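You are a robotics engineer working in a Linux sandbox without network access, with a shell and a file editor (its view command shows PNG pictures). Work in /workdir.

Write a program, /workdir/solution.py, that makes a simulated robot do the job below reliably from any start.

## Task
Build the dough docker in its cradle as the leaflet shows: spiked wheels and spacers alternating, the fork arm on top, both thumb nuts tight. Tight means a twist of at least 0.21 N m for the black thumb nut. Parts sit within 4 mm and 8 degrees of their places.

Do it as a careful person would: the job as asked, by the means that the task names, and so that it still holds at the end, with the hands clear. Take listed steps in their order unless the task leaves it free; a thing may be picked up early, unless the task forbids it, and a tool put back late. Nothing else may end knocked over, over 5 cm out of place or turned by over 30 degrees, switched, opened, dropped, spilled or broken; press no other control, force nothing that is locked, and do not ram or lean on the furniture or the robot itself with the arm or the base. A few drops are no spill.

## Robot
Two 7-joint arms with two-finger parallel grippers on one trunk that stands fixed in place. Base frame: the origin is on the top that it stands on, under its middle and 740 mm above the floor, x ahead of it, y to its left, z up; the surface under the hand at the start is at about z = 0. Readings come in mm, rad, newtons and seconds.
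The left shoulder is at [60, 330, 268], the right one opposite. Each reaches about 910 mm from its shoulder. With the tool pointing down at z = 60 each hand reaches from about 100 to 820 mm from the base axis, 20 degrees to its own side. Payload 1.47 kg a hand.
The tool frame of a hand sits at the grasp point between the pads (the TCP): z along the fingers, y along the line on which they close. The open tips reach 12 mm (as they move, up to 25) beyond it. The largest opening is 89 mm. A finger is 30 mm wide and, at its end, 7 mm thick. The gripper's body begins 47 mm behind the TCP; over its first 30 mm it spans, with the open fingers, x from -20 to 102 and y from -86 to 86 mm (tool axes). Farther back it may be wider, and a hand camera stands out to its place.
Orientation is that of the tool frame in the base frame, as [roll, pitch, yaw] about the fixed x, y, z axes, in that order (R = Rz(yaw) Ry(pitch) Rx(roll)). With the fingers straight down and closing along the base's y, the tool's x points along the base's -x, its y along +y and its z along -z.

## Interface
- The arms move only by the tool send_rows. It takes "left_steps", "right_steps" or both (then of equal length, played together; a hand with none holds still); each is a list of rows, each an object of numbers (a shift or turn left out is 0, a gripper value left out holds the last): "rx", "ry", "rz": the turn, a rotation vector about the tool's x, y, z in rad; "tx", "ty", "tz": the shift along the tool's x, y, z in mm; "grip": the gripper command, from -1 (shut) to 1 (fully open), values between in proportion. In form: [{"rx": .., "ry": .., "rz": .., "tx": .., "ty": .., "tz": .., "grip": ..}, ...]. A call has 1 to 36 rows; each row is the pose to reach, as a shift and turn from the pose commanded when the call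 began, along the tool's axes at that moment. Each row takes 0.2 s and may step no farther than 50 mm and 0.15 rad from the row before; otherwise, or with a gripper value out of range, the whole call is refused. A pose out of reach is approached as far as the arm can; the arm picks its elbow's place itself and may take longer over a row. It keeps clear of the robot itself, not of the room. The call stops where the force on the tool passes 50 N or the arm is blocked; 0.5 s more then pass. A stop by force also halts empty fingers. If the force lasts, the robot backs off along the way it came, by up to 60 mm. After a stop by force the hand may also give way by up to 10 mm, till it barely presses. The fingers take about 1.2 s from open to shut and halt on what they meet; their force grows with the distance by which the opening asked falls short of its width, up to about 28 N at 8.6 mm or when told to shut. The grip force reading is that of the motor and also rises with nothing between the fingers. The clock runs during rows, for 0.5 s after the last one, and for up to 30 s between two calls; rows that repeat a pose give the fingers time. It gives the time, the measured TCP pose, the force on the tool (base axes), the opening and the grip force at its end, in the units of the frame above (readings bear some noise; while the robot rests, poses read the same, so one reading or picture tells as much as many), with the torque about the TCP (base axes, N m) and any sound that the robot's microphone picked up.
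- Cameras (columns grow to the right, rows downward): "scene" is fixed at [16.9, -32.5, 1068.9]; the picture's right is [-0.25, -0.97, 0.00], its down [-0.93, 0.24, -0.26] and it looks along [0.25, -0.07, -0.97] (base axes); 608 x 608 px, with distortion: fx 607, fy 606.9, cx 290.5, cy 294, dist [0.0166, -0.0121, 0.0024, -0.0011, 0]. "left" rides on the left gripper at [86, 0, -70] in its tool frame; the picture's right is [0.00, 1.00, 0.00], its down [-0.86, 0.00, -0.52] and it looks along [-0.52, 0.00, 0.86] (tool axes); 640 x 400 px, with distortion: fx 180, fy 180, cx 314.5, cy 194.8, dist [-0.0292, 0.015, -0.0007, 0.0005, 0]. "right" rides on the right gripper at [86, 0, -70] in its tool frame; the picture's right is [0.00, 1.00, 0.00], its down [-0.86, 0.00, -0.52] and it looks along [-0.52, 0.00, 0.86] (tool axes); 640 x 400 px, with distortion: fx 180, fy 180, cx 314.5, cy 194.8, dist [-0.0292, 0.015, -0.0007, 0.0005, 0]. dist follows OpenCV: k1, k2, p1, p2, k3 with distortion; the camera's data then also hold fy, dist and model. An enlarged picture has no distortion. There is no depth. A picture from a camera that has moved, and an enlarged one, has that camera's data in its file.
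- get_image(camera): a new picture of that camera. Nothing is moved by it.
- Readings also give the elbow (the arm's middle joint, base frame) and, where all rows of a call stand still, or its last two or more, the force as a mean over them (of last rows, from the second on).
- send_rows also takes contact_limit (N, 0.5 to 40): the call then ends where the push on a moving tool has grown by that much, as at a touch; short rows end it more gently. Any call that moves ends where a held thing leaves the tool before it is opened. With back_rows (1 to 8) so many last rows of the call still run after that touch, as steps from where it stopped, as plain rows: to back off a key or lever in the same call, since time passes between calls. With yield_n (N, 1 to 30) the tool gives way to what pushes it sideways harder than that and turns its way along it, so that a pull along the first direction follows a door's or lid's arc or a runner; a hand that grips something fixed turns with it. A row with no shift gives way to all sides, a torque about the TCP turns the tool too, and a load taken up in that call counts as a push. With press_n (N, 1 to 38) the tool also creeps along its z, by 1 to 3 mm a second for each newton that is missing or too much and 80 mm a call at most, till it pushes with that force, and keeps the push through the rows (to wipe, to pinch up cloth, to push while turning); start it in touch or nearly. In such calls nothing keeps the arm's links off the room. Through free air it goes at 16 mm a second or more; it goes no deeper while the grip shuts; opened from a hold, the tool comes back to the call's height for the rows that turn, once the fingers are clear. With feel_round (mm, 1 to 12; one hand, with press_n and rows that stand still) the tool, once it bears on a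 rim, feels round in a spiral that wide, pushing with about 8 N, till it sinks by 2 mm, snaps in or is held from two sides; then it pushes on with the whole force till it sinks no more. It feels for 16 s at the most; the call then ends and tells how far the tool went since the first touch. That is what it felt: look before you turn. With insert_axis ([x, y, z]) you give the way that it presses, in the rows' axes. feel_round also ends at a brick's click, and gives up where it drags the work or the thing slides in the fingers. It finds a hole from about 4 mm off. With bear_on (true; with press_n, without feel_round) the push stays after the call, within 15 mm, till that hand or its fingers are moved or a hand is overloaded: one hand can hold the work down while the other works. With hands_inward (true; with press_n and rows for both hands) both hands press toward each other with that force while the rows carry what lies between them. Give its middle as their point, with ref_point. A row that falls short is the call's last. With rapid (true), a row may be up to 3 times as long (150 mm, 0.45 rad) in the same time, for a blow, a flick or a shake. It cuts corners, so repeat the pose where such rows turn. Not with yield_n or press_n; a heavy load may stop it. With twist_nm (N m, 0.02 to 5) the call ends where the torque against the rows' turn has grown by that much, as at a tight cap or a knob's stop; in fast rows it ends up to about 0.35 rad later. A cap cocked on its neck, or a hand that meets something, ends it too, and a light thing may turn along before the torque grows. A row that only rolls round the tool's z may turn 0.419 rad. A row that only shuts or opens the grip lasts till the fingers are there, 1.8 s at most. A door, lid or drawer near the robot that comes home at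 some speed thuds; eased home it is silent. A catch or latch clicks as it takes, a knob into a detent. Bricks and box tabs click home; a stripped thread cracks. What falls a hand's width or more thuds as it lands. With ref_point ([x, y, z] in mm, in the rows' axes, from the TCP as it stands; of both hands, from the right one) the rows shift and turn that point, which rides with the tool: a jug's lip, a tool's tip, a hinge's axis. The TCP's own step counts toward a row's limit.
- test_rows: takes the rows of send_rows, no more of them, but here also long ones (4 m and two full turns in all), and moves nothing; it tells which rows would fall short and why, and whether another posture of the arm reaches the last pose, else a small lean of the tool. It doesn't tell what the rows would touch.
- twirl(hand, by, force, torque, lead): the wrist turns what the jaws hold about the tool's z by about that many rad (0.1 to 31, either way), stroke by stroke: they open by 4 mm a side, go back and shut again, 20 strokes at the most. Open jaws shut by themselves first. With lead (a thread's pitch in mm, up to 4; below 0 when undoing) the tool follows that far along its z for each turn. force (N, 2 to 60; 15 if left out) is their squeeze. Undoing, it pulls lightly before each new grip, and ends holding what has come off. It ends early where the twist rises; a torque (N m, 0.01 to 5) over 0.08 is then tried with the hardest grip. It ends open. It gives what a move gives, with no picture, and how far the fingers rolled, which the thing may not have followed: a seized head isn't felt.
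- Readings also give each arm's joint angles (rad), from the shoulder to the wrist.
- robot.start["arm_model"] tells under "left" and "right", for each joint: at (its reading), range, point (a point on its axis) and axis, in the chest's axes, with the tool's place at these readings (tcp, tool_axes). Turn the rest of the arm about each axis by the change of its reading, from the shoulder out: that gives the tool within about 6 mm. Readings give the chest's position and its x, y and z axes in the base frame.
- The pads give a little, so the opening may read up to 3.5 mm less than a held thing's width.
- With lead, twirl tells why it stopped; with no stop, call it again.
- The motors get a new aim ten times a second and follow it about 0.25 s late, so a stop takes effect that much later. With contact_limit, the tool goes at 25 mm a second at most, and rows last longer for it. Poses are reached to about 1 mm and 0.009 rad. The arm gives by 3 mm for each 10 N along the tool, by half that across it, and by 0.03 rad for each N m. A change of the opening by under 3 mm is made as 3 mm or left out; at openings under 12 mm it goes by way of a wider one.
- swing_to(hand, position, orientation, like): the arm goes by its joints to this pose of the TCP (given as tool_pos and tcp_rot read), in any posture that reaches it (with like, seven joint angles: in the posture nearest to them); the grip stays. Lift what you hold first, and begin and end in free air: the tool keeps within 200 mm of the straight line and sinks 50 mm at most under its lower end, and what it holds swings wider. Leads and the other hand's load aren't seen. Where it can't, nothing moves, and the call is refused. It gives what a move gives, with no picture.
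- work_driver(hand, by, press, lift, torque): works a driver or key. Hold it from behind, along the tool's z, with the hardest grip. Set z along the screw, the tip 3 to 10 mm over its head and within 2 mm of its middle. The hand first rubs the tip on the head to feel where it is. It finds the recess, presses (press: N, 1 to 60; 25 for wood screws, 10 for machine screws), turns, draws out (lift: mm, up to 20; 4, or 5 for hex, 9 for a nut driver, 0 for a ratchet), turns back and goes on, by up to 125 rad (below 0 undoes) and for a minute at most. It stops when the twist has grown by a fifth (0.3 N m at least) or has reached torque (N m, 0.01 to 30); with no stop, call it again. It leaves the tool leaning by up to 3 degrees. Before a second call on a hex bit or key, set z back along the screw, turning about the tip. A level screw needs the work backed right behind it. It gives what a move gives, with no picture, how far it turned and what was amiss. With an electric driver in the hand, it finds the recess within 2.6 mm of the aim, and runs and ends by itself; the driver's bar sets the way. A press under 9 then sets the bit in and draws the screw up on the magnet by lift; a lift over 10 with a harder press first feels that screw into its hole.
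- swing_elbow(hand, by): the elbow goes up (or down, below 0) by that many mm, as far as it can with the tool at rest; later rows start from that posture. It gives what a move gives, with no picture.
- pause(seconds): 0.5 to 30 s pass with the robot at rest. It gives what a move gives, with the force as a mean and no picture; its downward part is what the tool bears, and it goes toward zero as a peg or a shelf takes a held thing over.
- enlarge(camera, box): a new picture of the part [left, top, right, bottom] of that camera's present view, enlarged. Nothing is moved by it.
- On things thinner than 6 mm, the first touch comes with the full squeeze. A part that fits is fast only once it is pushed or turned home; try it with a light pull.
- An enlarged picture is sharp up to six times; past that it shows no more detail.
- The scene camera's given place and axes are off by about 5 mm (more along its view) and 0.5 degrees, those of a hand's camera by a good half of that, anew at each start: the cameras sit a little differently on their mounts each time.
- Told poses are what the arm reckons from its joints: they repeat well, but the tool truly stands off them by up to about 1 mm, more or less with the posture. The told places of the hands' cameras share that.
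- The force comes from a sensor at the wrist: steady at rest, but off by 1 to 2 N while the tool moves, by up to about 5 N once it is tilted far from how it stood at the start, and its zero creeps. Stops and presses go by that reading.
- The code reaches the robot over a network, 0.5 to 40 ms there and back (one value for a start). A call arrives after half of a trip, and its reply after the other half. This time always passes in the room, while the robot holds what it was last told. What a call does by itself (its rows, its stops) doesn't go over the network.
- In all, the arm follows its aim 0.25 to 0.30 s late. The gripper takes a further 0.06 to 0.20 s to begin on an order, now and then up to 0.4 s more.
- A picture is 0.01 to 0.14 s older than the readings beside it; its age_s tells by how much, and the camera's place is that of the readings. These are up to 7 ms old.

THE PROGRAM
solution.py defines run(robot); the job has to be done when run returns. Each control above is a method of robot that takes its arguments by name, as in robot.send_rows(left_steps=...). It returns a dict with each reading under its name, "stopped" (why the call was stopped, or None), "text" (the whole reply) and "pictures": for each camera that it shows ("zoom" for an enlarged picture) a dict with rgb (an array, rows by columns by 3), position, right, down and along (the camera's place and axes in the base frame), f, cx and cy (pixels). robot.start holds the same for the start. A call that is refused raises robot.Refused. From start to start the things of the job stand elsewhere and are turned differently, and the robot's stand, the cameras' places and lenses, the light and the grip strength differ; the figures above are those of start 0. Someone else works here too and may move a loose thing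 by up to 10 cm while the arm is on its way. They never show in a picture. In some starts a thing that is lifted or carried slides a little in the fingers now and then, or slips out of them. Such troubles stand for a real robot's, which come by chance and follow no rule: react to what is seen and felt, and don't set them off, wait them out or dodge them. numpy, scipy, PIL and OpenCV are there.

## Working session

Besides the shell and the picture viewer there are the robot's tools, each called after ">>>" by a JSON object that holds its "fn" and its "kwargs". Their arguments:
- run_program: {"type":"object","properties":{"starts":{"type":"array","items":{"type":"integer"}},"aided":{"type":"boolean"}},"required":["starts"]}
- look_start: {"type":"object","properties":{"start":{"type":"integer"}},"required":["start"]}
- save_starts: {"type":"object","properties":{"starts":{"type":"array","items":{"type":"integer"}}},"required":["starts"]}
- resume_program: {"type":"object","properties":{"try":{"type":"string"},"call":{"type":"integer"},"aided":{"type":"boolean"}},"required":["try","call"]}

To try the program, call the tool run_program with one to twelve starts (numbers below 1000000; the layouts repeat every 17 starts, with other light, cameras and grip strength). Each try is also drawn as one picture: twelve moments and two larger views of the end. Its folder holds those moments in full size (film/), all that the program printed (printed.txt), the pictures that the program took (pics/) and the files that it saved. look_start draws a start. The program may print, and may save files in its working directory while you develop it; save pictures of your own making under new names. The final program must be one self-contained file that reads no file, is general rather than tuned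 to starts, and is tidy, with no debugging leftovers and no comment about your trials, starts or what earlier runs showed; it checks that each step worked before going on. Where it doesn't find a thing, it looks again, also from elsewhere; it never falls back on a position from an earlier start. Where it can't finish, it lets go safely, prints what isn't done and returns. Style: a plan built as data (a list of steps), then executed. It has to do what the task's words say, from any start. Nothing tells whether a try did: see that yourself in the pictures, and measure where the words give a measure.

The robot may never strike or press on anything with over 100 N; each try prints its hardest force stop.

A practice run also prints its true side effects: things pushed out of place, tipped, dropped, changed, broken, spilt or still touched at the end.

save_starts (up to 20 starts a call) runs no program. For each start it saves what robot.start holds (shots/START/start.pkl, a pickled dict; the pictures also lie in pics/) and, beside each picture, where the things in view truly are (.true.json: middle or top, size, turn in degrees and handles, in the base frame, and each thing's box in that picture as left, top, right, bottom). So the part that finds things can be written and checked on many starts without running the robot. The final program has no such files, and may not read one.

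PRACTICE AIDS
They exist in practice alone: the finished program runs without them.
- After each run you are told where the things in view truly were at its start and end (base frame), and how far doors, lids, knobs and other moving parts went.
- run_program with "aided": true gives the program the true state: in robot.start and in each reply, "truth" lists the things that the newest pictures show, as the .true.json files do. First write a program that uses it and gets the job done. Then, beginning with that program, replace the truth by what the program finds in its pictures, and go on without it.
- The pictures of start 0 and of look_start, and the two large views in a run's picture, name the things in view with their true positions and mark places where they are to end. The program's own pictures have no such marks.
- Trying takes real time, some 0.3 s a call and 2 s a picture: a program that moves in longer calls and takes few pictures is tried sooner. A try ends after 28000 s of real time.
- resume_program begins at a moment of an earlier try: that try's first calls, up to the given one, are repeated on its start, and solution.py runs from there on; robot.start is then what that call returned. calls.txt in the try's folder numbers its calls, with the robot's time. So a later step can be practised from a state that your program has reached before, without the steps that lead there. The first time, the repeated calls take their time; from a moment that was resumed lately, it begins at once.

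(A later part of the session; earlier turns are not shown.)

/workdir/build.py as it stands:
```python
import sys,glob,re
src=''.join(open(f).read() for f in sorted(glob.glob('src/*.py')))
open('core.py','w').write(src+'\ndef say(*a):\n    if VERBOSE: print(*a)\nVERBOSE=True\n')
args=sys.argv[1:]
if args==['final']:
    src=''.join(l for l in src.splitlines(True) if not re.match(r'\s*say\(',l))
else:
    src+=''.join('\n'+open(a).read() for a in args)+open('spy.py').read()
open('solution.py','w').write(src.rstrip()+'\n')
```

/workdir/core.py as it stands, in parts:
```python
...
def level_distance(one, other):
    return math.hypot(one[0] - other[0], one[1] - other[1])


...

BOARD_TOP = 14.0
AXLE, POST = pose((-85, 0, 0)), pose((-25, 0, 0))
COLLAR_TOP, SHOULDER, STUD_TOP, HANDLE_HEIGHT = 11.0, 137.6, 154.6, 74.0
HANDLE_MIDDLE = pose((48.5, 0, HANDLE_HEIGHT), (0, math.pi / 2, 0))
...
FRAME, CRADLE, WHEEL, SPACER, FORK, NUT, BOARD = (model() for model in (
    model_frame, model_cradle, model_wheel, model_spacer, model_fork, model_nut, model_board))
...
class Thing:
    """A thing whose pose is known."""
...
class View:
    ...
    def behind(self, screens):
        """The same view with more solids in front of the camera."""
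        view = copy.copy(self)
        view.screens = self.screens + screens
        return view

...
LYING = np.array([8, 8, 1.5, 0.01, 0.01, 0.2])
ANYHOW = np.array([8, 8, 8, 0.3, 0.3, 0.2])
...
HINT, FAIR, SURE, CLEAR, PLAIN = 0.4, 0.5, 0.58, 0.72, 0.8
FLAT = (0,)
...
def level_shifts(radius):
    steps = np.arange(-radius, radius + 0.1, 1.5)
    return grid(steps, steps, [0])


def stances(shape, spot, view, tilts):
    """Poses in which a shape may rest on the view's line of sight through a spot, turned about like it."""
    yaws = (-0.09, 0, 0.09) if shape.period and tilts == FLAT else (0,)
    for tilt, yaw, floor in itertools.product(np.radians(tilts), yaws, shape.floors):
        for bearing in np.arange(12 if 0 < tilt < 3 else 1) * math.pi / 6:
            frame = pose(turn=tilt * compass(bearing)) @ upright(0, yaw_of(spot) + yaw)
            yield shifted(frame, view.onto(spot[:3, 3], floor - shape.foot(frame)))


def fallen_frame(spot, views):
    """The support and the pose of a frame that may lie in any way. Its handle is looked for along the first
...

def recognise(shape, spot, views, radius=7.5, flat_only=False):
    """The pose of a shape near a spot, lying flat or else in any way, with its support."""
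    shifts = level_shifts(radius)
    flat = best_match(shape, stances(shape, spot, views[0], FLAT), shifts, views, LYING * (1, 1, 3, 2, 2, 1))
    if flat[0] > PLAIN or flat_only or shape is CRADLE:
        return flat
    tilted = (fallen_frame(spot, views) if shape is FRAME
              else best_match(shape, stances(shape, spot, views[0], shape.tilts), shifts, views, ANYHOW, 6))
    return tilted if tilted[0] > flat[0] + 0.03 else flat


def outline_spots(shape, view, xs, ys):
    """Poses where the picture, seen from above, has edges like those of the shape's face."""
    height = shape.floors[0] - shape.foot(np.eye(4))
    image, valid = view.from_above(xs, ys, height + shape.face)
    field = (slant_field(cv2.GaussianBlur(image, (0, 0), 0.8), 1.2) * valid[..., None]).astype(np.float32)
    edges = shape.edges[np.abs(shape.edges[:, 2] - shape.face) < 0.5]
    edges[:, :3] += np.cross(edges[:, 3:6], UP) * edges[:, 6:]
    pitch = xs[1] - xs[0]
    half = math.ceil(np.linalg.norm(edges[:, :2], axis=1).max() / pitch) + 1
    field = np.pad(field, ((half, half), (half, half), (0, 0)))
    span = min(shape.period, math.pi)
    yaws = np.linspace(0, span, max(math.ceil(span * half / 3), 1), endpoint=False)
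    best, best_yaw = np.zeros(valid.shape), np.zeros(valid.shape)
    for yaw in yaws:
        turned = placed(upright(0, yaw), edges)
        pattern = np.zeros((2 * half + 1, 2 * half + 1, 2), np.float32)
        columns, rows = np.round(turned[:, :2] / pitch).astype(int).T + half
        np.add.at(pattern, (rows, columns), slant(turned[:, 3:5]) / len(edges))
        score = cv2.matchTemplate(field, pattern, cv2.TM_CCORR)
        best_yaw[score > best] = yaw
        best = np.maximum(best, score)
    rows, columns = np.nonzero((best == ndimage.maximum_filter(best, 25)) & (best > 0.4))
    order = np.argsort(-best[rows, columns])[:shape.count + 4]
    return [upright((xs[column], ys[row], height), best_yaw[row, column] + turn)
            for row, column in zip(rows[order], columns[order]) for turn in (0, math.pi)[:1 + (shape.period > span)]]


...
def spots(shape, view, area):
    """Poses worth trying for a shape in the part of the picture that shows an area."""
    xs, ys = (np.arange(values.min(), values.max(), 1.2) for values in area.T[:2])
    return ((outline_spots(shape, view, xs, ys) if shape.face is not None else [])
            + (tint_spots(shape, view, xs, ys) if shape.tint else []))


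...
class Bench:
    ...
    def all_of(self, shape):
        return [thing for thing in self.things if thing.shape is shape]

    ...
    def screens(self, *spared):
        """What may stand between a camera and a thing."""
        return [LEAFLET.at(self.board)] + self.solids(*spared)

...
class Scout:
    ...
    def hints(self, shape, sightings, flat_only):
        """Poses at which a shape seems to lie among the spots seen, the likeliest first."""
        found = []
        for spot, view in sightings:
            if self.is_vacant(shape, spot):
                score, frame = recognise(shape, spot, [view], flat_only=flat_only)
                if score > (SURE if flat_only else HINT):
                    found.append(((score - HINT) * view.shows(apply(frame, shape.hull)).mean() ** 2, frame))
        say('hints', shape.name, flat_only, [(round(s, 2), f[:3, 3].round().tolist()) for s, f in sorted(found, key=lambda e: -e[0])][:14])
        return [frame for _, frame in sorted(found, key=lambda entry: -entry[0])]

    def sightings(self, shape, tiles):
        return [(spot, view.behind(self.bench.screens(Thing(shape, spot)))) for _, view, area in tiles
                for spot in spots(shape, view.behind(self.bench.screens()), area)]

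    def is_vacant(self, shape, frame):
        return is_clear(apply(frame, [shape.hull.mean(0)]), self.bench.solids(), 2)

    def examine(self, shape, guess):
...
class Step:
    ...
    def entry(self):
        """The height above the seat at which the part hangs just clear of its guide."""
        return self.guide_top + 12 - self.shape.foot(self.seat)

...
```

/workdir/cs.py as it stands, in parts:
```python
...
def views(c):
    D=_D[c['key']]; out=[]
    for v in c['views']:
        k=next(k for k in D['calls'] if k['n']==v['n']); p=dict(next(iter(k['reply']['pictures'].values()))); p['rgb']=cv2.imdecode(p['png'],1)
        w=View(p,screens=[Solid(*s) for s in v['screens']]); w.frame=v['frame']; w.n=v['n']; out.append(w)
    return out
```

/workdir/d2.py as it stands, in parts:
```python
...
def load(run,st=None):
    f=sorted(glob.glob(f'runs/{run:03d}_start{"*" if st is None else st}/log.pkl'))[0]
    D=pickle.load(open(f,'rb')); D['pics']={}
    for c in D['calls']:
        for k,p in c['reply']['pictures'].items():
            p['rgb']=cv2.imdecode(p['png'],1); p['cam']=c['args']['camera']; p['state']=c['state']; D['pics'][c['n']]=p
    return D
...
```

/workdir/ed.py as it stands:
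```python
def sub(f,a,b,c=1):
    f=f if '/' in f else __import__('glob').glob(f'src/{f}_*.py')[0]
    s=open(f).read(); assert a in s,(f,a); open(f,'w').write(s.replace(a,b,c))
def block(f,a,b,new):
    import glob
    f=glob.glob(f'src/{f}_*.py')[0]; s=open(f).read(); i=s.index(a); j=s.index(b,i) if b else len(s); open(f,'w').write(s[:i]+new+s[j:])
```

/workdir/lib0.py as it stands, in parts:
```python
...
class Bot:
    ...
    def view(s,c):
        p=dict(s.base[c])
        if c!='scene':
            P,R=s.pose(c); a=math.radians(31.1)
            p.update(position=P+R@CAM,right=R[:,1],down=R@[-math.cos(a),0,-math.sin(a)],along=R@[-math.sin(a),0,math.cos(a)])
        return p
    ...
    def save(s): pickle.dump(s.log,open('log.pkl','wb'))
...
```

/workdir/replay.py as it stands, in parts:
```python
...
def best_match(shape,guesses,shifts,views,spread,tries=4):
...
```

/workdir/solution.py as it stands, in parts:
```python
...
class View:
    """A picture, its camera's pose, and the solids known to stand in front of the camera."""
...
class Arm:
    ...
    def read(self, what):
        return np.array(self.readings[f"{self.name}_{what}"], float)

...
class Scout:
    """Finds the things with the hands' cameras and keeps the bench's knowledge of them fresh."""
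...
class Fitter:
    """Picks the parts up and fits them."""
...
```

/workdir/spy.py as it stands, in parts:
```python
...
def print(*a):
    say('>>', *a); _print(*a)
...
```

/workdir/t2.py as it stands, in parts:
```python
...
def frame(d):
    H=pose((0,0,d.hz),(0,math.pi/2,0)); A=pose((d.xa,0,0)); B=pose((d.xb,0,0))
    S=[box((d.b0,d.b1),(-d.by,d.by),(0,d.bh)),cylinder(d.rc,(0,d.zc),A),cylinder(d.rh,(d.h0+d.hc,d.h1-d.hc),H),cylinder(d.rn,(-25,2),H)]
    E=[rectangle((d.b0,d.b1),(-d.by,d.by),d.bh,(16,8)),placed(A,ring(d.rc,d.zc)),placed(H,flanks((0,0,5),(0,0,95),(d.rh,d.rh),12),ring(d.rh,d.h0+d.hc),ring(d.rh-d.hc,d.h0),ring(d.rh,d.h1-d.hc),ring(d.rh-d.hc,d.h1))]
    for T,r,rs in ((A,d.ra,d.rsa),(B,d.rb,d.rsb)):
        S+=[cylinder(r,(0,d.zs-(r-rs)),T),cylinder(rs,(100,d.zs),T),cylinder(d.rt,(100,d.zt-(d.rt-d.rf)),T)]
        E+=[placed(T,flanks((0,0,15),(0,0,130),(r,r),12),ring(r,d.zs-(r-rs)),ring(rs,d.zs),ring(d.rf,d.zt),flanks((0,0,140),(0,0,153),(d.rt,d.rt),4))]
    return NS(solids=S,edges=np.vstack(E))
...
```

```bash
cd /workdir && ls runs/035_start4/film | tail -4; python3 - <<'E'
from PIL import Image
import glob
ims=[]
for s in (4,12,14):
    fs=sorted(glob.glob(f'runs/035_start{s}/film/*'))
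    print(s,fs[-3:],[Image.open(f).size for f in fs[-3:]])
E
grep -n -A14 "spacer 3 on the axle: the spacer slipped out of the fingers\.$" runs/035_start12/trace.txt | cut -c1-200; grep -n -B14 "spacer 3 on the axle: the spacer slipped out of the fingers\.$" runs/035_start12/trace.txt | cut -c1-200
```

```text
08_1207s.png
09_1503s.png
10_1760s.png
11_2177s.png
4 ['runs/035_start4/film/09_1503s.png', 'runs/035_start4/film/10_1760s.png', 'runs/035_start4/film/11_2177s.png'] [(640, 400), (640, 400), (640, 400)]
12 ['runs/035_start12/film/09_3392s.png', 'runs/035_start12/film/10_3761s.png', 'runs/035_start12/film/11_4259s.png'] [(640, 400), (640, 400), (640, 400)]
14 ['runs/035_start14/film/09_2411s.png', 'runs/035_start14/film/10_3297s.png', 'runs/035_start14/film/11_3489s.png'] [(640, 400), (640, 400), (640, 400)]
866:>> Trouble with the spacer 3 on the axle: the spacer slipped out of the fingers.
867-#685 1468s swing r  [348.4, -492.2, 289.4] F [0.0, 0.9, -0.3] M [-0.15, -0.02, 0.01] w 0.0 21.1
868-#686 enlarge right 
869-hints spacer True [(np.float64(0.54), [314.0, -502.0, 17.0])]
870-#687 1470s swing r  [267.8, -501.9, 254.9] F [0.0, 0.6, -0.6] M [-0.08, 0.0, 0.01] w 0.0 20.4
871-#688 enlarge right 
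872-#689 1473s swing r  [216.9, -450.4, 255.0] F [-0.1, 1.0, -0.2] M [-0.15, -0.02, 0.02] w 0.0 20.7
873-#690 enlarge right 
874-EXAMINE spacer 0.97 [ 313.69 -502.54   18.95] yaw -0.0 tilt 0.2
875-hints spacer False [(np.float64(0.01), [204.0, -430.0, 3.0]), (np.float64(0.0), [182.0, -485.0, 3.0])]
876-#691 1477s swing r  [161.9, -502.7, 254.8] F [0.1, 1.0, 0.1] M [-0.14, -0.01, 0.0] w 0.0 20.9
877-#692 enlarge right 
878-#693 1483s swing r  [226.8, -469.7, 255.2] F [-0.3, 0.7, 0.0] M [-0.1, -0.08, 0.0] w 0.0 21.0
879-#694 enlarge right 
880-EXAMINE spacer 0.2 [ 213.68 -429.01   15.09] yaw -0.0 tilt 2.7
852-PICK right spacer [ 263.81 -531.95   18.5 ] heading 135 tilt 0 [-0.   -0.   21.88] 25.0
853-#674 1445s swing r  [263.9, -531.8, 252.9] F [-0.3, 0.7, 0.6] M [-0.11, -0.07, 0.0] w 36.9 0.1
854-#675 1446s send_ r  [263.9, -531.7, 252.9] F [-0.3, 0.9, 0.5] M [-0.14, -0.07, 0.01] w 44.8 0.2
855-#676 enlarge right 
856-follow spacer 0.96 [ 263.78 -532.49   18.63] by [-0.03 -0.54  0.13] [ 0.11  0.08 -0.  ]
857-#677 1454s send_ r {'contact_limit': 7.0} [263.5, -532.6, 85.5] F [0.0, 0.7, -0.1] M [-0.12, -0.02, 0.02] w 44.8 0.1
858-#678 enlarge right 
859-follow spacer 0.84 [ 263.74 -532.33   18.  ] by [-0.04  0.16 -0.63] [ 0.38  0.13 -0.  ]
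860-#679 1455s send_ r {'contact_limit': 7.0} [263.8, -532.5, 64.7] F [-0.4, 1.0, 0.2] M [-0.17, -0.07, 0.0] w 44.8 0.0
861-#680 1458s send_ r {'contact_limit': 5.0} [264.0, -532.5, 40.0] F [0.2, 0.2, 0.0] M [-0.03, 0.01, 0.02] w 44.8 0.0
862-#681 1460s send_ r  [264.0, -532.4, 40.0] F [0.1, 0.4, 0.0] M [-0.05, -0.01, 0.01] w 24.7 27.8
863-#682 1461s send_ r {'contact_limit': 7.0} [263.8, -532.4, 65.3] F [0.2, 0.9, -0.2] M [-0.14, 0.01, 0.0] w 24.7 28.0
864-#683 1463s send_ r  [264.3, -532.3, 253.3] F [0.2, 0.5, -0.4] M [-0.08, 0.0, 0.0] w 24.7 27.8
865-#684 1465s swing r  [324.1, -491.7, 279.8] F [0.4, 2.6, -0.3] M [-0.3, 0.02, 0.04] w 0.0 20.7 heard: thud stopped (right hand): the held thing left the tool; the commanded pose is now the measured
866:>> Trouble with the spacer 3 on the axle: the spacer slipped out of the fingers.
```

```bash
cd /workdir && python3 - <<'E'
from PIL import Image
import glob
ims=[Image.open(f'runs/035_start{s}/film.png') for s in (4,12,14)]
print([i.size for i in ims])
w,h=ims[0].size
crops=[i.crop((0,int(h*0.55),w,h)) for i in ims]
out=Image.new('RGB',(w,sum(c.size[1] for c in crops)))
y=0
for c in crops: out.paste(c,(0,y)); y+=c.size[1]
out.save('t45.png'); print(out.size)
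E
```

```text
[(1280, 1000), (1280, 1000), (1280, 1000)]
(1280, 1350)
```

View /workdir/t45.png

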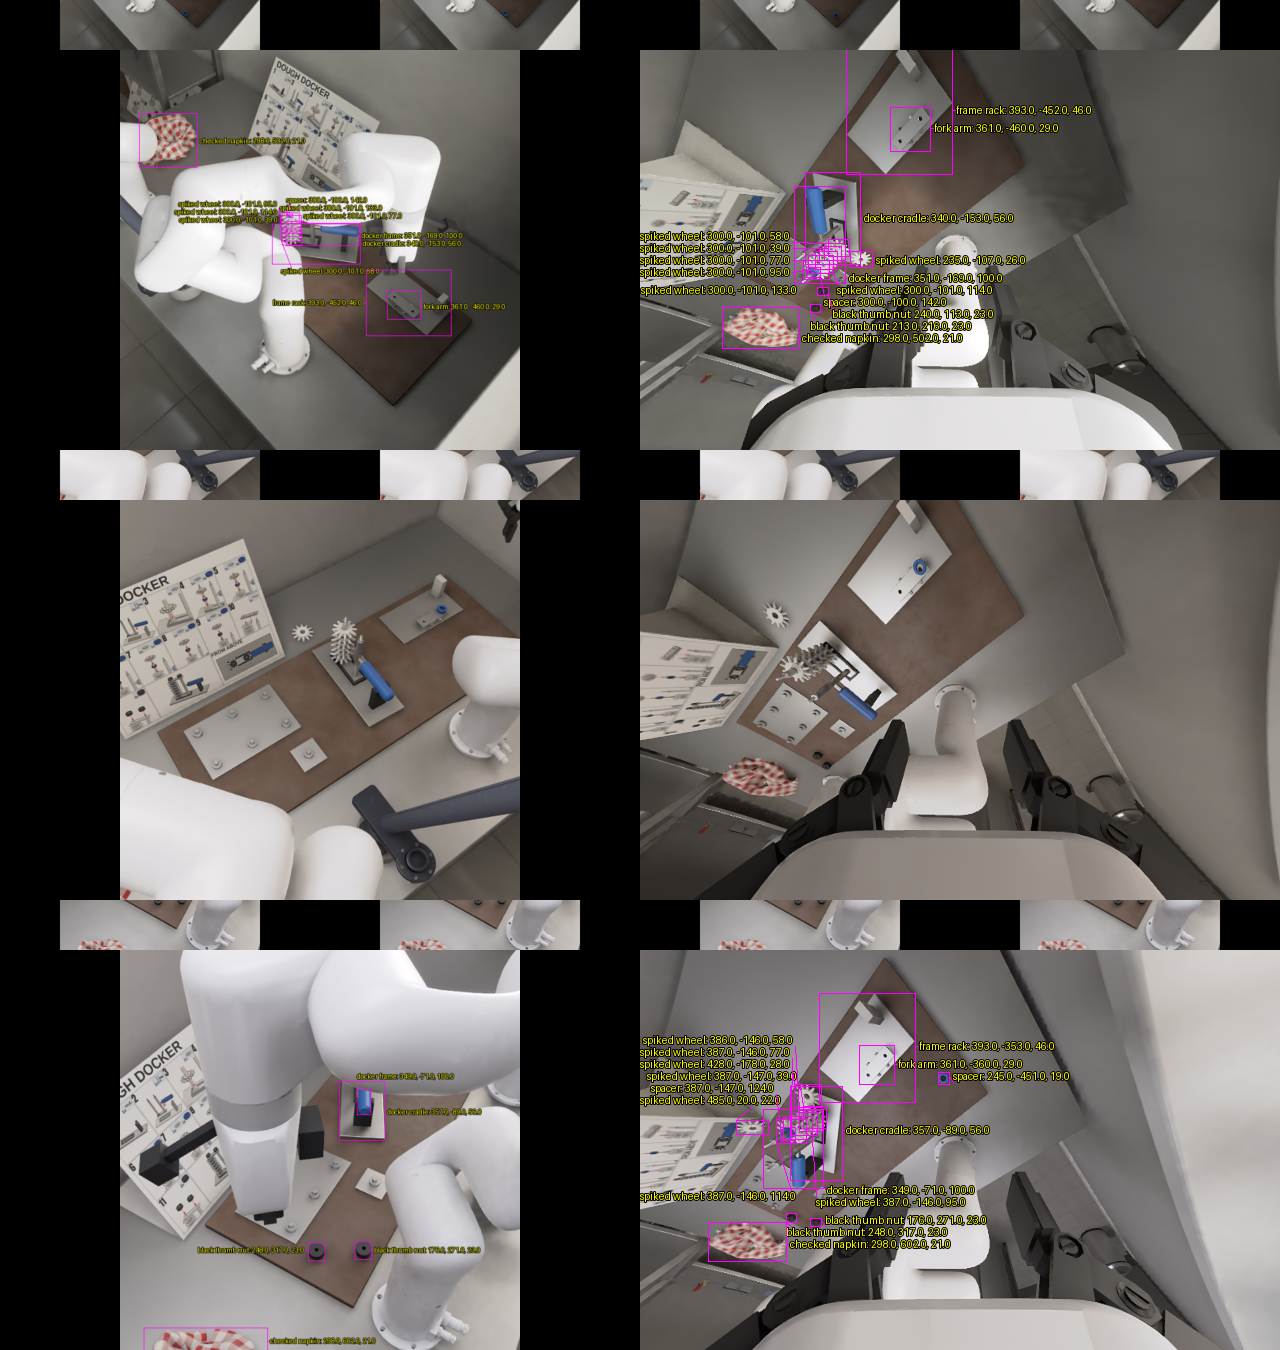

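```bash
cd /workdir && cat > e_tmp.py <<'E'
from ed import *
sub('c','''BOARD_TOP = 14.0
''','''BOARD_TOP = 14.0
PERCHES = (18.0, 23.0, 32.0)    # the tops of the stands, the cradle's plate and the parts, where a dropped part may lie
''')
sub('e','''def stances(shape, spot, view, tilts):''','''def stances(shape, spot, view, tilts, floors):''')
sub('e','itertools.product(np.radians(tilts), yaws, shape.floors)','itertools.product(np.radians(tilts), yaws, floors)')
block('e','def recognise','def outline_spots','''def recognise(shape, spot, views, radius=7.5, flat_only=False):
    """The support and the pose of a shape near a spot, lying flat on one of its floors or else in any way."""
    def match(tilts, floors, spread, tries):
        guesses = stances(shape, spot, views[0], tilts, floors)
        return best_match(shape, guesses, level_shifts(radius), views, spread, tries)

    flat = match(FLAT, shape.floors, LYING * (1, 1, 3, 2, 2, 1), 4)
    if flat[0] > PLAIN or flat_only or shape is CRADLE:
        return flat
    others = ([fallen_frame(spot, views)] if shape is FRAME
              else [match(shape.tilts, shape.floors, ANYHOW, 6), match(FLAT, PERCHES, ANYHOW, 3)])
    other = max(others, key=lambda entry: entry[0])
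    return other if other[0] > flat[0] + 0.03 else flat


''')
sub('h','''            if self.is_vacant(shape, spot):
                score''','''            if all(level_distance(thing.position, spot[:3, 3]) > shape.size for thing in self.bench.all_of(shape)):
                score''')
block('h','    def sightings','    def is_vacant','''    def sightings(self, shape, tiles):
        """The spots in the tiles at which a shape may lie, even on top of a small part, each with its view."""
        small = [thing for thing in self.bench.things if thing.shape not in (shape, FRAME, CRADLE)]
        return [(spot, view.behind(self.bench.screens(Thing(shape, spot)))) for _, view, area in tiles
                for spot in spots(shape, view.behind(self.bench.screens(*small)), area)]

''')
E
python3 e_tmp.py && python3 build.py && cat replay.py && sed -n 1,40p dims.py && cat d2.py | head -40
```

```text
import sys,pickle,re,cv2,numpy as np,types
run,st=int(sys.argv[1]),int(sys.argv[2]); d=f'runs/{run:03d}_start{st}'
D=pickle.load(open(d+'/log.pkl','rb'))
src=open(d+'/solution.py').read().split('# ======== development recorder')[0]
M=types.ModuleType('old'); sys.modules['old']=M; M.say=lambda *a:None; M.print=lambda *a:None
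exec(compile(src,'old','exec'),M.__dict__)
class Done(BaseException): pass
class Rob:
    class Refused(Exception): pass
    start=D['start']; i=0
    def __getattr__(s,name):
        def call(**kw):
            if s.i>=len(D['calls']): raise Done
            c=D['calls'][s.i]
            if c['call']!=name or (name=='swing_to' and np.abs(np.subtract(kw['position'],c['args']['position'])).max()>.5):
                if name=='swing_to': raise s.Refused('no way')
                print('diverged',c['n'],c['call'],name); raise Done
            s.i+=1; r=dict(c['reply']); r['pictures']={k:dict(p,rgb=cv2.imdecode(p['png'],1),n=c['n']) for k,p in r['pictures'].items()}
            return r
        return call
rob=Rob(); cases=[]
vi=M.View.__init__
def init(s,p,*a,**k): vi(s,p,*a,**k); s.n=p.get('n')
M.View.__init__=init
V=lambda v:dict(n=v.n,frame=v.frame.copy(),screens=[(s.frame,s.half,s.round) for s in v.screens])
ctx={}
bm=M.best_match
def best_match(shape,guesses,shifts,views,spread,tries=4):
    guesses=list(guesses); r=bm(shape,guesses,shifts,views,spread,tries)
    f=sys._getframe(1); who=f.f_code.co_name; up=f.f_back.f_code.co_name
    if who=='recognise': who,up=up,who
    if who in('sight','follow','check','examine'):
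        L=f.f_locals; ex={}
        if who=='sight': ex=dict(tool=L['tool'],load=L['load'].frame.copy(),host=L['host'].frame.copy())
        if who=='check': ex=dict(seat=L['seat'],host=L['host'].frame.copy(),words=L['step'].words)
        cases.append(dict(who=who,up=up,n=rob.i,shape=shape.name,guess=guesses[len(guesses)//2 if who=='sight' else 0],views=[V(v) for v in views],score=r[0],frame=r[1],**ex))
    return r
M.best_match=best_match
try: M.run(rob)
except Done: pass
pickle.dump(cases,open(d+'/cases.pkl','wb')); print(st,rob.i,len(D['calls']),len(cases))
from d2 import *
from scipy.optimize import least_squares
from types import SimpleNamespace as NS
def hand(w):
    t=tip_reach(w); S=[box((-25,25),(-52,52),(-100,-44))]
    for s in (1,-1): S+=[box((-15,15),(s*w/2,s*(w/2+7)),(t-38,t)),box((-10,10),(s*w/2,s*(w/2+13)),(t-45,t-15)),box((-15,15),(s*w/2,s*(w/2+17)),(t-75,t-38)),box((-10,10),(s*w/2,s*(w/2+42)),(t-95,t-50))]
    return S
def V(D,n,mend=np.eye(4)):
    p=D['pics'][n]; c=p['cam']
    if c=='scene': return View(p)
    s=D['start']; T=pose(s[c+'_tool_pos'],Rotation.from_euler('xyz',s[c+'_tcp_rot']).as_rotvec())
    mount=inverse(T)@camera_frame(s['pictures'][c]); tool=camera_frame(p)@inverse(mount)
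    v=View(p,mend,[x.at(tool) for x in hand(p['state'][c+'_grip_width'])]); v.told=camera_frame(p); v.tool=tool; v.n=n
    return v
def bundle(make,dims,free,P,views,mend=np.eye(4),dof=(1,1,1,0,0,1),cal=False,reaches=(4,3,2,1.5,1,.7,.5,.5),jit=.3):
    dims=dict(dims); P=P.copy(); mend=mend.copy(); dof=np.array(dof,float); nv=len(views); J=np.zeros((nv,3))
    for reach in reaches:
        sh=make(NS(**dims)); obs=[]
        for v,j in zip(views,J):
            v.frame=shifted(v.told@mend,j); X,A,seen=v.outline(sh,P); idx=np.flatnonzero(seen)
            if len(idx)==0: obs.append(None); continue
            off,cl=v.edges_near(X[idx],A[idx],reach); Tg=X[idx]+A[idx]*off[:,None]
            obs.append((idx,apply(inverse(v.frame),Tg),A[idx]@v.frame[:3,:3],cl/(0.05+.4*v.grain(X[idx].mean(0)))))
        fr=free if reach<=2 else []
        def un(x):
            d=dict(dims); 
            for k,dx in zip(fr,x[12+3*nv:]): d[k]+=dx
            return d,P@pose(x[:3]*dof[:3],x[3:6]*dof[3:]/100),mend@pose(x[6:9]*cal,x[9:12]*cal/100),x[12:12+3*nv].reshape(-1,3)
        def res(x,split=False):
            d,Q,m,jj=un(x); E=placed(Q,make(NS(**d)).edges); out=[]
            for v,o,j in zip(views,obs,jj):
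                if o is None: continue
                idx,Tg,A,w=o; f=shifted(v.told@m,j); e=E[idx]; ac=unit(np.cross(e[:,3:6],e[:,:3]-f[:3,3])); X=apply(inverse(f),e[:,:3]+ac*e[:,6:])
                r=((X-Tg)*A).sum(1); c=max(reach/4,.15)
                out.append(r if split else np.sign(r)*np.sqrt(np.log1p((r/c)**2))*c*w/3)
            if split: return out
            return np.concatenate(out+[x[:12]*.05,x[12+3*nv:]*.05,jj.ravel()/jit])
        x=np.zeros(12+3*nv+len(fr)); x[12:12+3*nv]=J.ravel()
        x=least_squares(res,x,max_nfev=8).x; R=res(x,True); dims,P,mend,J=un(x)
    for v,j in zip(views,J): v.frame=shifted(v.told@mend,j)
import pickle,glob,json,re,math,numpy as np,cv2
from PIL import Image
from dev import tile, truth, start
import core
from core import *
np.set_printoptions(precision=2,suppress=True,linewidth=200)
def load(run,st=None):
    f=sorted(glob.glob(f'runs/{run:03d}_start{"*" if st is None else st}/log.pkl'))[0]
    D=pickle.load(open(f,'rb')); D['pics']={}
    for c in D['calls']:
        for k,p in c['reply']['pictures'].items():
            p['rgb']=cv2.imdecode(p['png'],1); p['cam']=c['args']['camera']; p['state']=c['state']; D['pics'][c['n']]=p
    return D
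def view_old(D,n,mend=np.eye(4)):
    p=D['pics'][n]; c=p['cam']
    if c=='scene': return View(p)
    s=D['start']; T=pose(s[c+'_tool_pos'],Rotation.from_euler('xyz',s[c+'_tcp_rot']).as_rotvec())
    mount=inverse(T)@camera_frame(s['pictures'][c])
    return View(p,mend,camera_frame(p)@inverse(mount),p['state'][c+'_grip_width'])
def ortho(v,c,z,hx,hy,res,yaw=0,grid=None):
    xs=np.arange(-hx,hx,res); ys=np.arange(hy,-hy,-res); U,V=np.meshgrid(xs,ys)
    X=np.stack([c[0]+U*np.cos(yaw)-V*np.sin(yaw),c[1]+U*np.sin(yaw)+V*np.cos(yaw),0*U+z],-1)
    uv=v.project(X).astype(np.float32)
    im=np.clip(cv2.remap(v.rgb,uv[...,0],uv[...,1],cv2.INTER_CUBIC),0,255).astype(np.uint8)
    if grid:
        for g in np.arange(-2000,2000,grid):
            u=int(round((g+hx)/res)); w=int(round((hy-g)/res))
            if 0<=u<im.shape[1]: im[::4,u]=(255,0,0); cv2.putText(im,'%g'%g,(u+2,12),0,.4,(255,255,0))
            if 0<=w<im.shape[0]: im[w,::4]=(255,0,0); cv2.putText(im,'%g'%g,(2,w-2),0,.4,(255,255,0))
    return im
def F(i): return np.array([t for t in truth(i%17) if t['name']=='docker frame'][0]['centre'])
def label(im,s):
    im=np.ascontiguousarray(im); cv2.putText(im,str(s),(4,im.shape[0]-6),0,.5,(0,255,0),1); return im
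```

```bash
cd /workdir && cat > cap.py <<'E'
# replays a logged try with its own program and dumps the bench and the tiles at every find() after a given call
import sys,pickle,cv2,numpy as np,types
run,st,after=map(int,sys.argv[1:4]); d=f'runs/{run:03d}_start{st}'
D=pickle.load(open(d+'/log.pkl','rb'))
src=open(d+'/solution.py').read().split('# ======== development recorder')[0]
M=types.ModuleType('old'); sys.modules['old']=M; M.say=lambda *a:None; M.print=lambda *a:None
exec(compile(src,'old','exec'),M.__dict__)
class Done(BaseException): pass
class Rob:
    class Refused(Exception): pass
    start=D['start']; i=0
    def __getattr__(s,name):
        def call(**kw):
            if s.i>=len(D['calls']): raise Done
            c=D['calls'][s.i]
            if c['call']!=name or (name=='swing_to' and np.abs(np.subtract(kw['position'],c['args']['position'])).max()>.5):
                if name=='swing_to': raise s.Refused('no way')
                print('diverged',c['n'],c['call'],name); raise Done
            s.i+=1; r=dict(c['reply']); r['pictures']={k:dict(p,rgb=cv2.imdecode(p['png'],1),n=c['n']) for k,p in r['pictures'].items()}
            return r
        return call
rob=Rob(); out=[]
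vi=M.View.__init__
def init(s,p,*a,**k): vi(s,p,*a,**k); s.n=p.get('n')
M.View.__init__=init
S=lambda L:[(s.frame,s.half,s.round) for s in L]
T=lambda L:[(t.shape.name,t.frame.copy()) for t in L]
def state(b): return dict(n=rob.i,board=b.board,things=T(b.things),built=T(b.built),holders=S(b.holders),arms=[(a.name,a.mend,a.parking) for a in b.arms],readings={k:v for k,v in b.arms[0].readings.items() if k not in('pictures',)})
f=M.Scout.find
def find(s,shape,tiles):
    if rob.i>after:
        out.append(dict(state(s.bench),what='find',shape=shape.name,tiles=[(a.name,v.n,v.frame.copy(),S(v.screens),area) for a,v,area in tiles]))
        if len(out)>5: raise Done
    return f(s,shape,tiles)
M.Scout.find=find
m=M.Fitter.move_aside
def move_aside(s,parts,taker):
    if rob.i>after: out.append(dict(state(s.bench),what='aside',shape=parts[0].shape.name))
    return m(s,parts,taker)
M.Fitter.move_aside=move_aside
try: M.run(rob)
except Done: pass
pickle.dump(out,open(d+'/cap.pkl','wb')); print(st,rob.i,[(o['what'],o['n']) for o in out])
E
for s in 12 14 4; do grep -n -B3 -m1 -E "(is not to be seen|neither hand can get hold)" runs/035_start$s/trace.txt | cut -c1-90; done; grep -n -B2 -A2 "spiked wheel 6 on the axle: the spiked wheel slipped" runs/035_start14/trace.txt | cut -c1-80
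```

```text
2103-#1722 3656s send_ r  [389.7, -190.5, 247.4] F [0.6, 0.2, 0.1] M [-0.05, 0.05, 0.05] w
2104-#1723 enlarge right 
2105-CHECK spiked wheel 6 on the axle 0.73 [-0.28  0.76 -0.04] [-0.01  0.03 -0.07]
2106:>> Trouble with the spacer 6 on the axle: the spacer is not to be seen.
1697-#1384 enlarge left 
1698-hints spiked wheel True [(np.float64(0.04), [425.0, -178.0, 21.0])]
1699-hints spiked wheel False [(np.float64(0.04), [425.0, -178.0, 21.0])]
1700:>> Trouble with the spiked wheel 6 on the axle: the spiked wheel is not to be seen.
1076-#815 1917s send_ r  [300.3, -100.6, 252.1] F [0.0, 0.6, 1.2] M [-0.1, -0.04, 0.0] w 3
1077-#816 enlarge right 
1078-CHECK spacer 6 on the axle 0.84 [-0.75 -0.51 -0.25] [0.06 0.23 0.  ]
1079:>> Trouble with the spiked wheel 7 on the axle: neither hand can get hold of the spik
1619-#1313 2810s send_ l  [437.3, -135.4, 250.3] F [0.5, -0.7, -0.1] M [0.14, 0.
1620-#1314 2812s send_ l  [437.4, -135.2, 250.1] F [0.3, -0.6, -0.2] M [0.13, 0.
1621:>> Trouble with the spiked wheel 6 on the axle: the spiked wheel slipped ou
1622-#1315 2815s swing l  [386.3, -37.2, 290.2] F [0.3, -0.6, 0.0] M [0.12, 0.03
1623-#1316 enlarge left 
```

```bash
cd /workdir && export OMP_NUM_THREADS=1 OPENBLAS_NUM_THREADS=1; (timeout 570 python3 cap.py 35 12 1723 > cap12.log 2>&1 &) ; (timeout 570 sh -c 'python3 cap.py 35 4 816; python3 cap.py 35 14 1314' > cap4.log 2>&1); sleep 5; cat cap12.log cap4.log; grep TIME runs/035_start{4,12,14}/trace.txt
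```

```text
runs/035_start4/trace.txt:TIME 6049 {'get_image': 3, 'swing_to': 373, 'enlarge': 168, 'send_rows': 488, 'test_rows': 9} cpu 2741 MB 341 Sat Dec 26 08:40:03 2026
runs/035_start12/trace.txt:TIME 5290 {'get_image': 3, 'swing_to': 1210, 'enlarge': 577, 'send_rows': 443, 'test_rows': 5} cpu 1186 MB 426 Sat Dec 26 08:40:15 2026
runs/035_start14/trace.txt:TIME 4950 {'get_image': 5, 'send_rows': 450, 'swing_to': 973, 'enlarge': 421, 'test_rows': 7} cpu 1165 MB 404 Sat Dec 26 08:40:02 2026
```

```bash
cd /workdir && export OMP_NUM_THREADS=1 OPENBLAS_NUM_THREADS=1; pkill -f cap.py; nohup sh -c 'python3 cap.py 35 12 1723; python3 cap.py 35 14 1314; python3 cap.py 35 4 816' > cap.log 2>&1 &
cd /workdir; export OMP_NUM_THREADS=1 OPENBLAS_NUM_THREADS=1; cat t12.py | head -50; timeout 560 python3 t12.py 0 7 10 11 2>&1 | tail -30
```

```text
# offline planning check with true poses
from d2 import *
import sys,time
class R:
    Refused=KeyError
    def __init__(s,st): s.start=st
names={'docker cradle':CRADLE,'docker frame':FRAME,'spiked wheel':WHEEL,'spacer':SPACER,'fork arm':FORK}
def world(i):
    st=start(i); r=R(st); rd=dict(st)
    bench=Bench(st,[Arm(r,rd,n) for n in ('right','left')]); pilot=Pilot(bench); f=Fitter(bench,pilot,None)
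    bench.board=upright(F(i)*(1,1,0)+(-115,293,14)); pilot.choose_parking()
    for t in truth(i):
        sh=names.get(t['name']) or (NUT if 'nut' in t['name'] else None)
        if sh is None: continue
        P=upright(t['centre'],math.radians(t.get('yaw') or 0))
        if sh is CRADLE: P=P@pose((-34.8,0,-32.5))
        if sh is FRAME: P=P@pose((0,0,-77.3))
        if t.get('tilt',0)>5: P=pose(t['centre'],(0,-math.radians(t['tilt']),0))
        bench.add(Thing(sh,P))
    return bench,pilot,f
if __name__=='__main__':
  for i in map(int,sys.argv[1:]) if sys.argv[1:] else range(17):
    t0=time.time(); bench,pilot,f=world(i); plan=make_plan(); out=[]
    print(i,'park',[round(a.parking[0],1) for a in bench.arms],'cradle',bench.the(CRADLE).position.round(),round(math.degrees(yaw_of(bench.the(CRADLE).frame))),{s.name:bench.missing(s) for s in KINDS if bench.missing(s)})
    for step in plan:
        sh=step.shape
        takers=[(a,st) for st in sh.grips for a in bench.arms if f.way_in(a,step,Thing(sh,inverse(st.tool()),st.width))]
        parts=bench.all_of(sh); s=''.join(sorted({a.name[0] for a,_ in takers})) or 'NONE'
        got=None
        for spare,part,(arm,st) in itertools.product((ROOMY,TIGHT),parts,takers):
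            part.frame=righted(part)
            if f.way_to(arm,part,f.square_grasps(arm,part,st),spare): got=part; s+=':'+arm.name[0].upper()+('' if spare==ROOMY else 't')+(str(sh.grips.index(st)) if st!=sh.grips[0] else ''); break
        if not got and parts:
            got=parts[0]; a,h,g=next(((a,h,g) for g,sp in ((f.leaning_grasps,TIGHT),(f.leaning_grasps,SNUG)) for a in sorted(bench.arms,key=lambda a:level_distance(a.kinematics.shoulder,got.position)) for h in [f.way_to(a,got,g(a,got,sp),sp)] if h),(None,None,None)); s+=':'+(a.name[0]+g.__name__[0].upper()+'%.0f%s'%(math.degrees(math.asin(h.goal[2,0])),h.load.frame[:3,3].round(1))+('' if f.way_down(a,h.load,takers[0][0]) else 'NOLAY') if h else 'NOHOLD')
        if got: bench.things.remove(got)
        if sh is FRAME:
            c=bench.the(CRADLE); bench.things.remove(c); bench.things.append(Thing(FRAME,c.frame@SEAT)); bench.built.append(Thing(CRADLE,inverse(SEAT)))
        else: bench.built.append(Thing(sh,step.seat))
        out.append(s)
    print('   ',' | '.join(out),'%.0fs'%(time.time()-t0),flush=True)
0 park [np.float64(-0.7), np.float64(-0.7)] cradle [ 301. -226.   24.] 37 {'thumb nut': 2}
    lr:R | r:R | lr:R | r:R | lr:R | r:R | lr:R | r:R | lr:rL-15[10.5  0.  22.4] | r:R | lr:NOHOLD | r:R | lr:rL-15[10.5 -0.  22.4] | r:R | r:R | lr | lr 116s
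7 park [np.float64(-0.7), np.float64(-0.7)] cradle [ 386. -231.   24.] 19 {'thumb nut': 2}
    lr:R | lr:R | lr:R | lr:R | lr:R | lr:R | lr:R | lr:R | lr:R | lr:R | lr:R | lr:R | lr:rL-15[10.5 -0.  22.4] | lr:R | lr:R | lr | lr 36s
10 park [np.float64(-0.7), np.float64(-0.7)] cradle [ 375. -150.   24.] 133 {'thumb nut': 2}
    lr:R | lr:R | lr:R | lr:R | lr:R | lr:L | lr:R | lr:R | lr:R | lr:R | lr:rL-15[10.5 -0.  22.4] | lr:R | lr:rL-30[ 6.  -0.  17.9] | lr:R | lr:R | lr | lr 49s
11 park [np.float64(-0.7), np.float64(-0.7)] cradle [296. -89.  24.] 9 {'thumb nut': 2}
    lr:R | lr:R | lr:R | lr:R | lr:R | lr:L | lr:R | lr:R | lr:rL-30[12.  -0.  22.9] | lr:R | lr:rL-30[12.  -0.  22.9] | lr:R | lr:rL-15[10.5  0.  22.4] | lr:R | lr:R | lr | lr 81s
```

```bash
cd /workdir && python3 build.py && grep -c "_DROP" solution.py
```

```text
0
```

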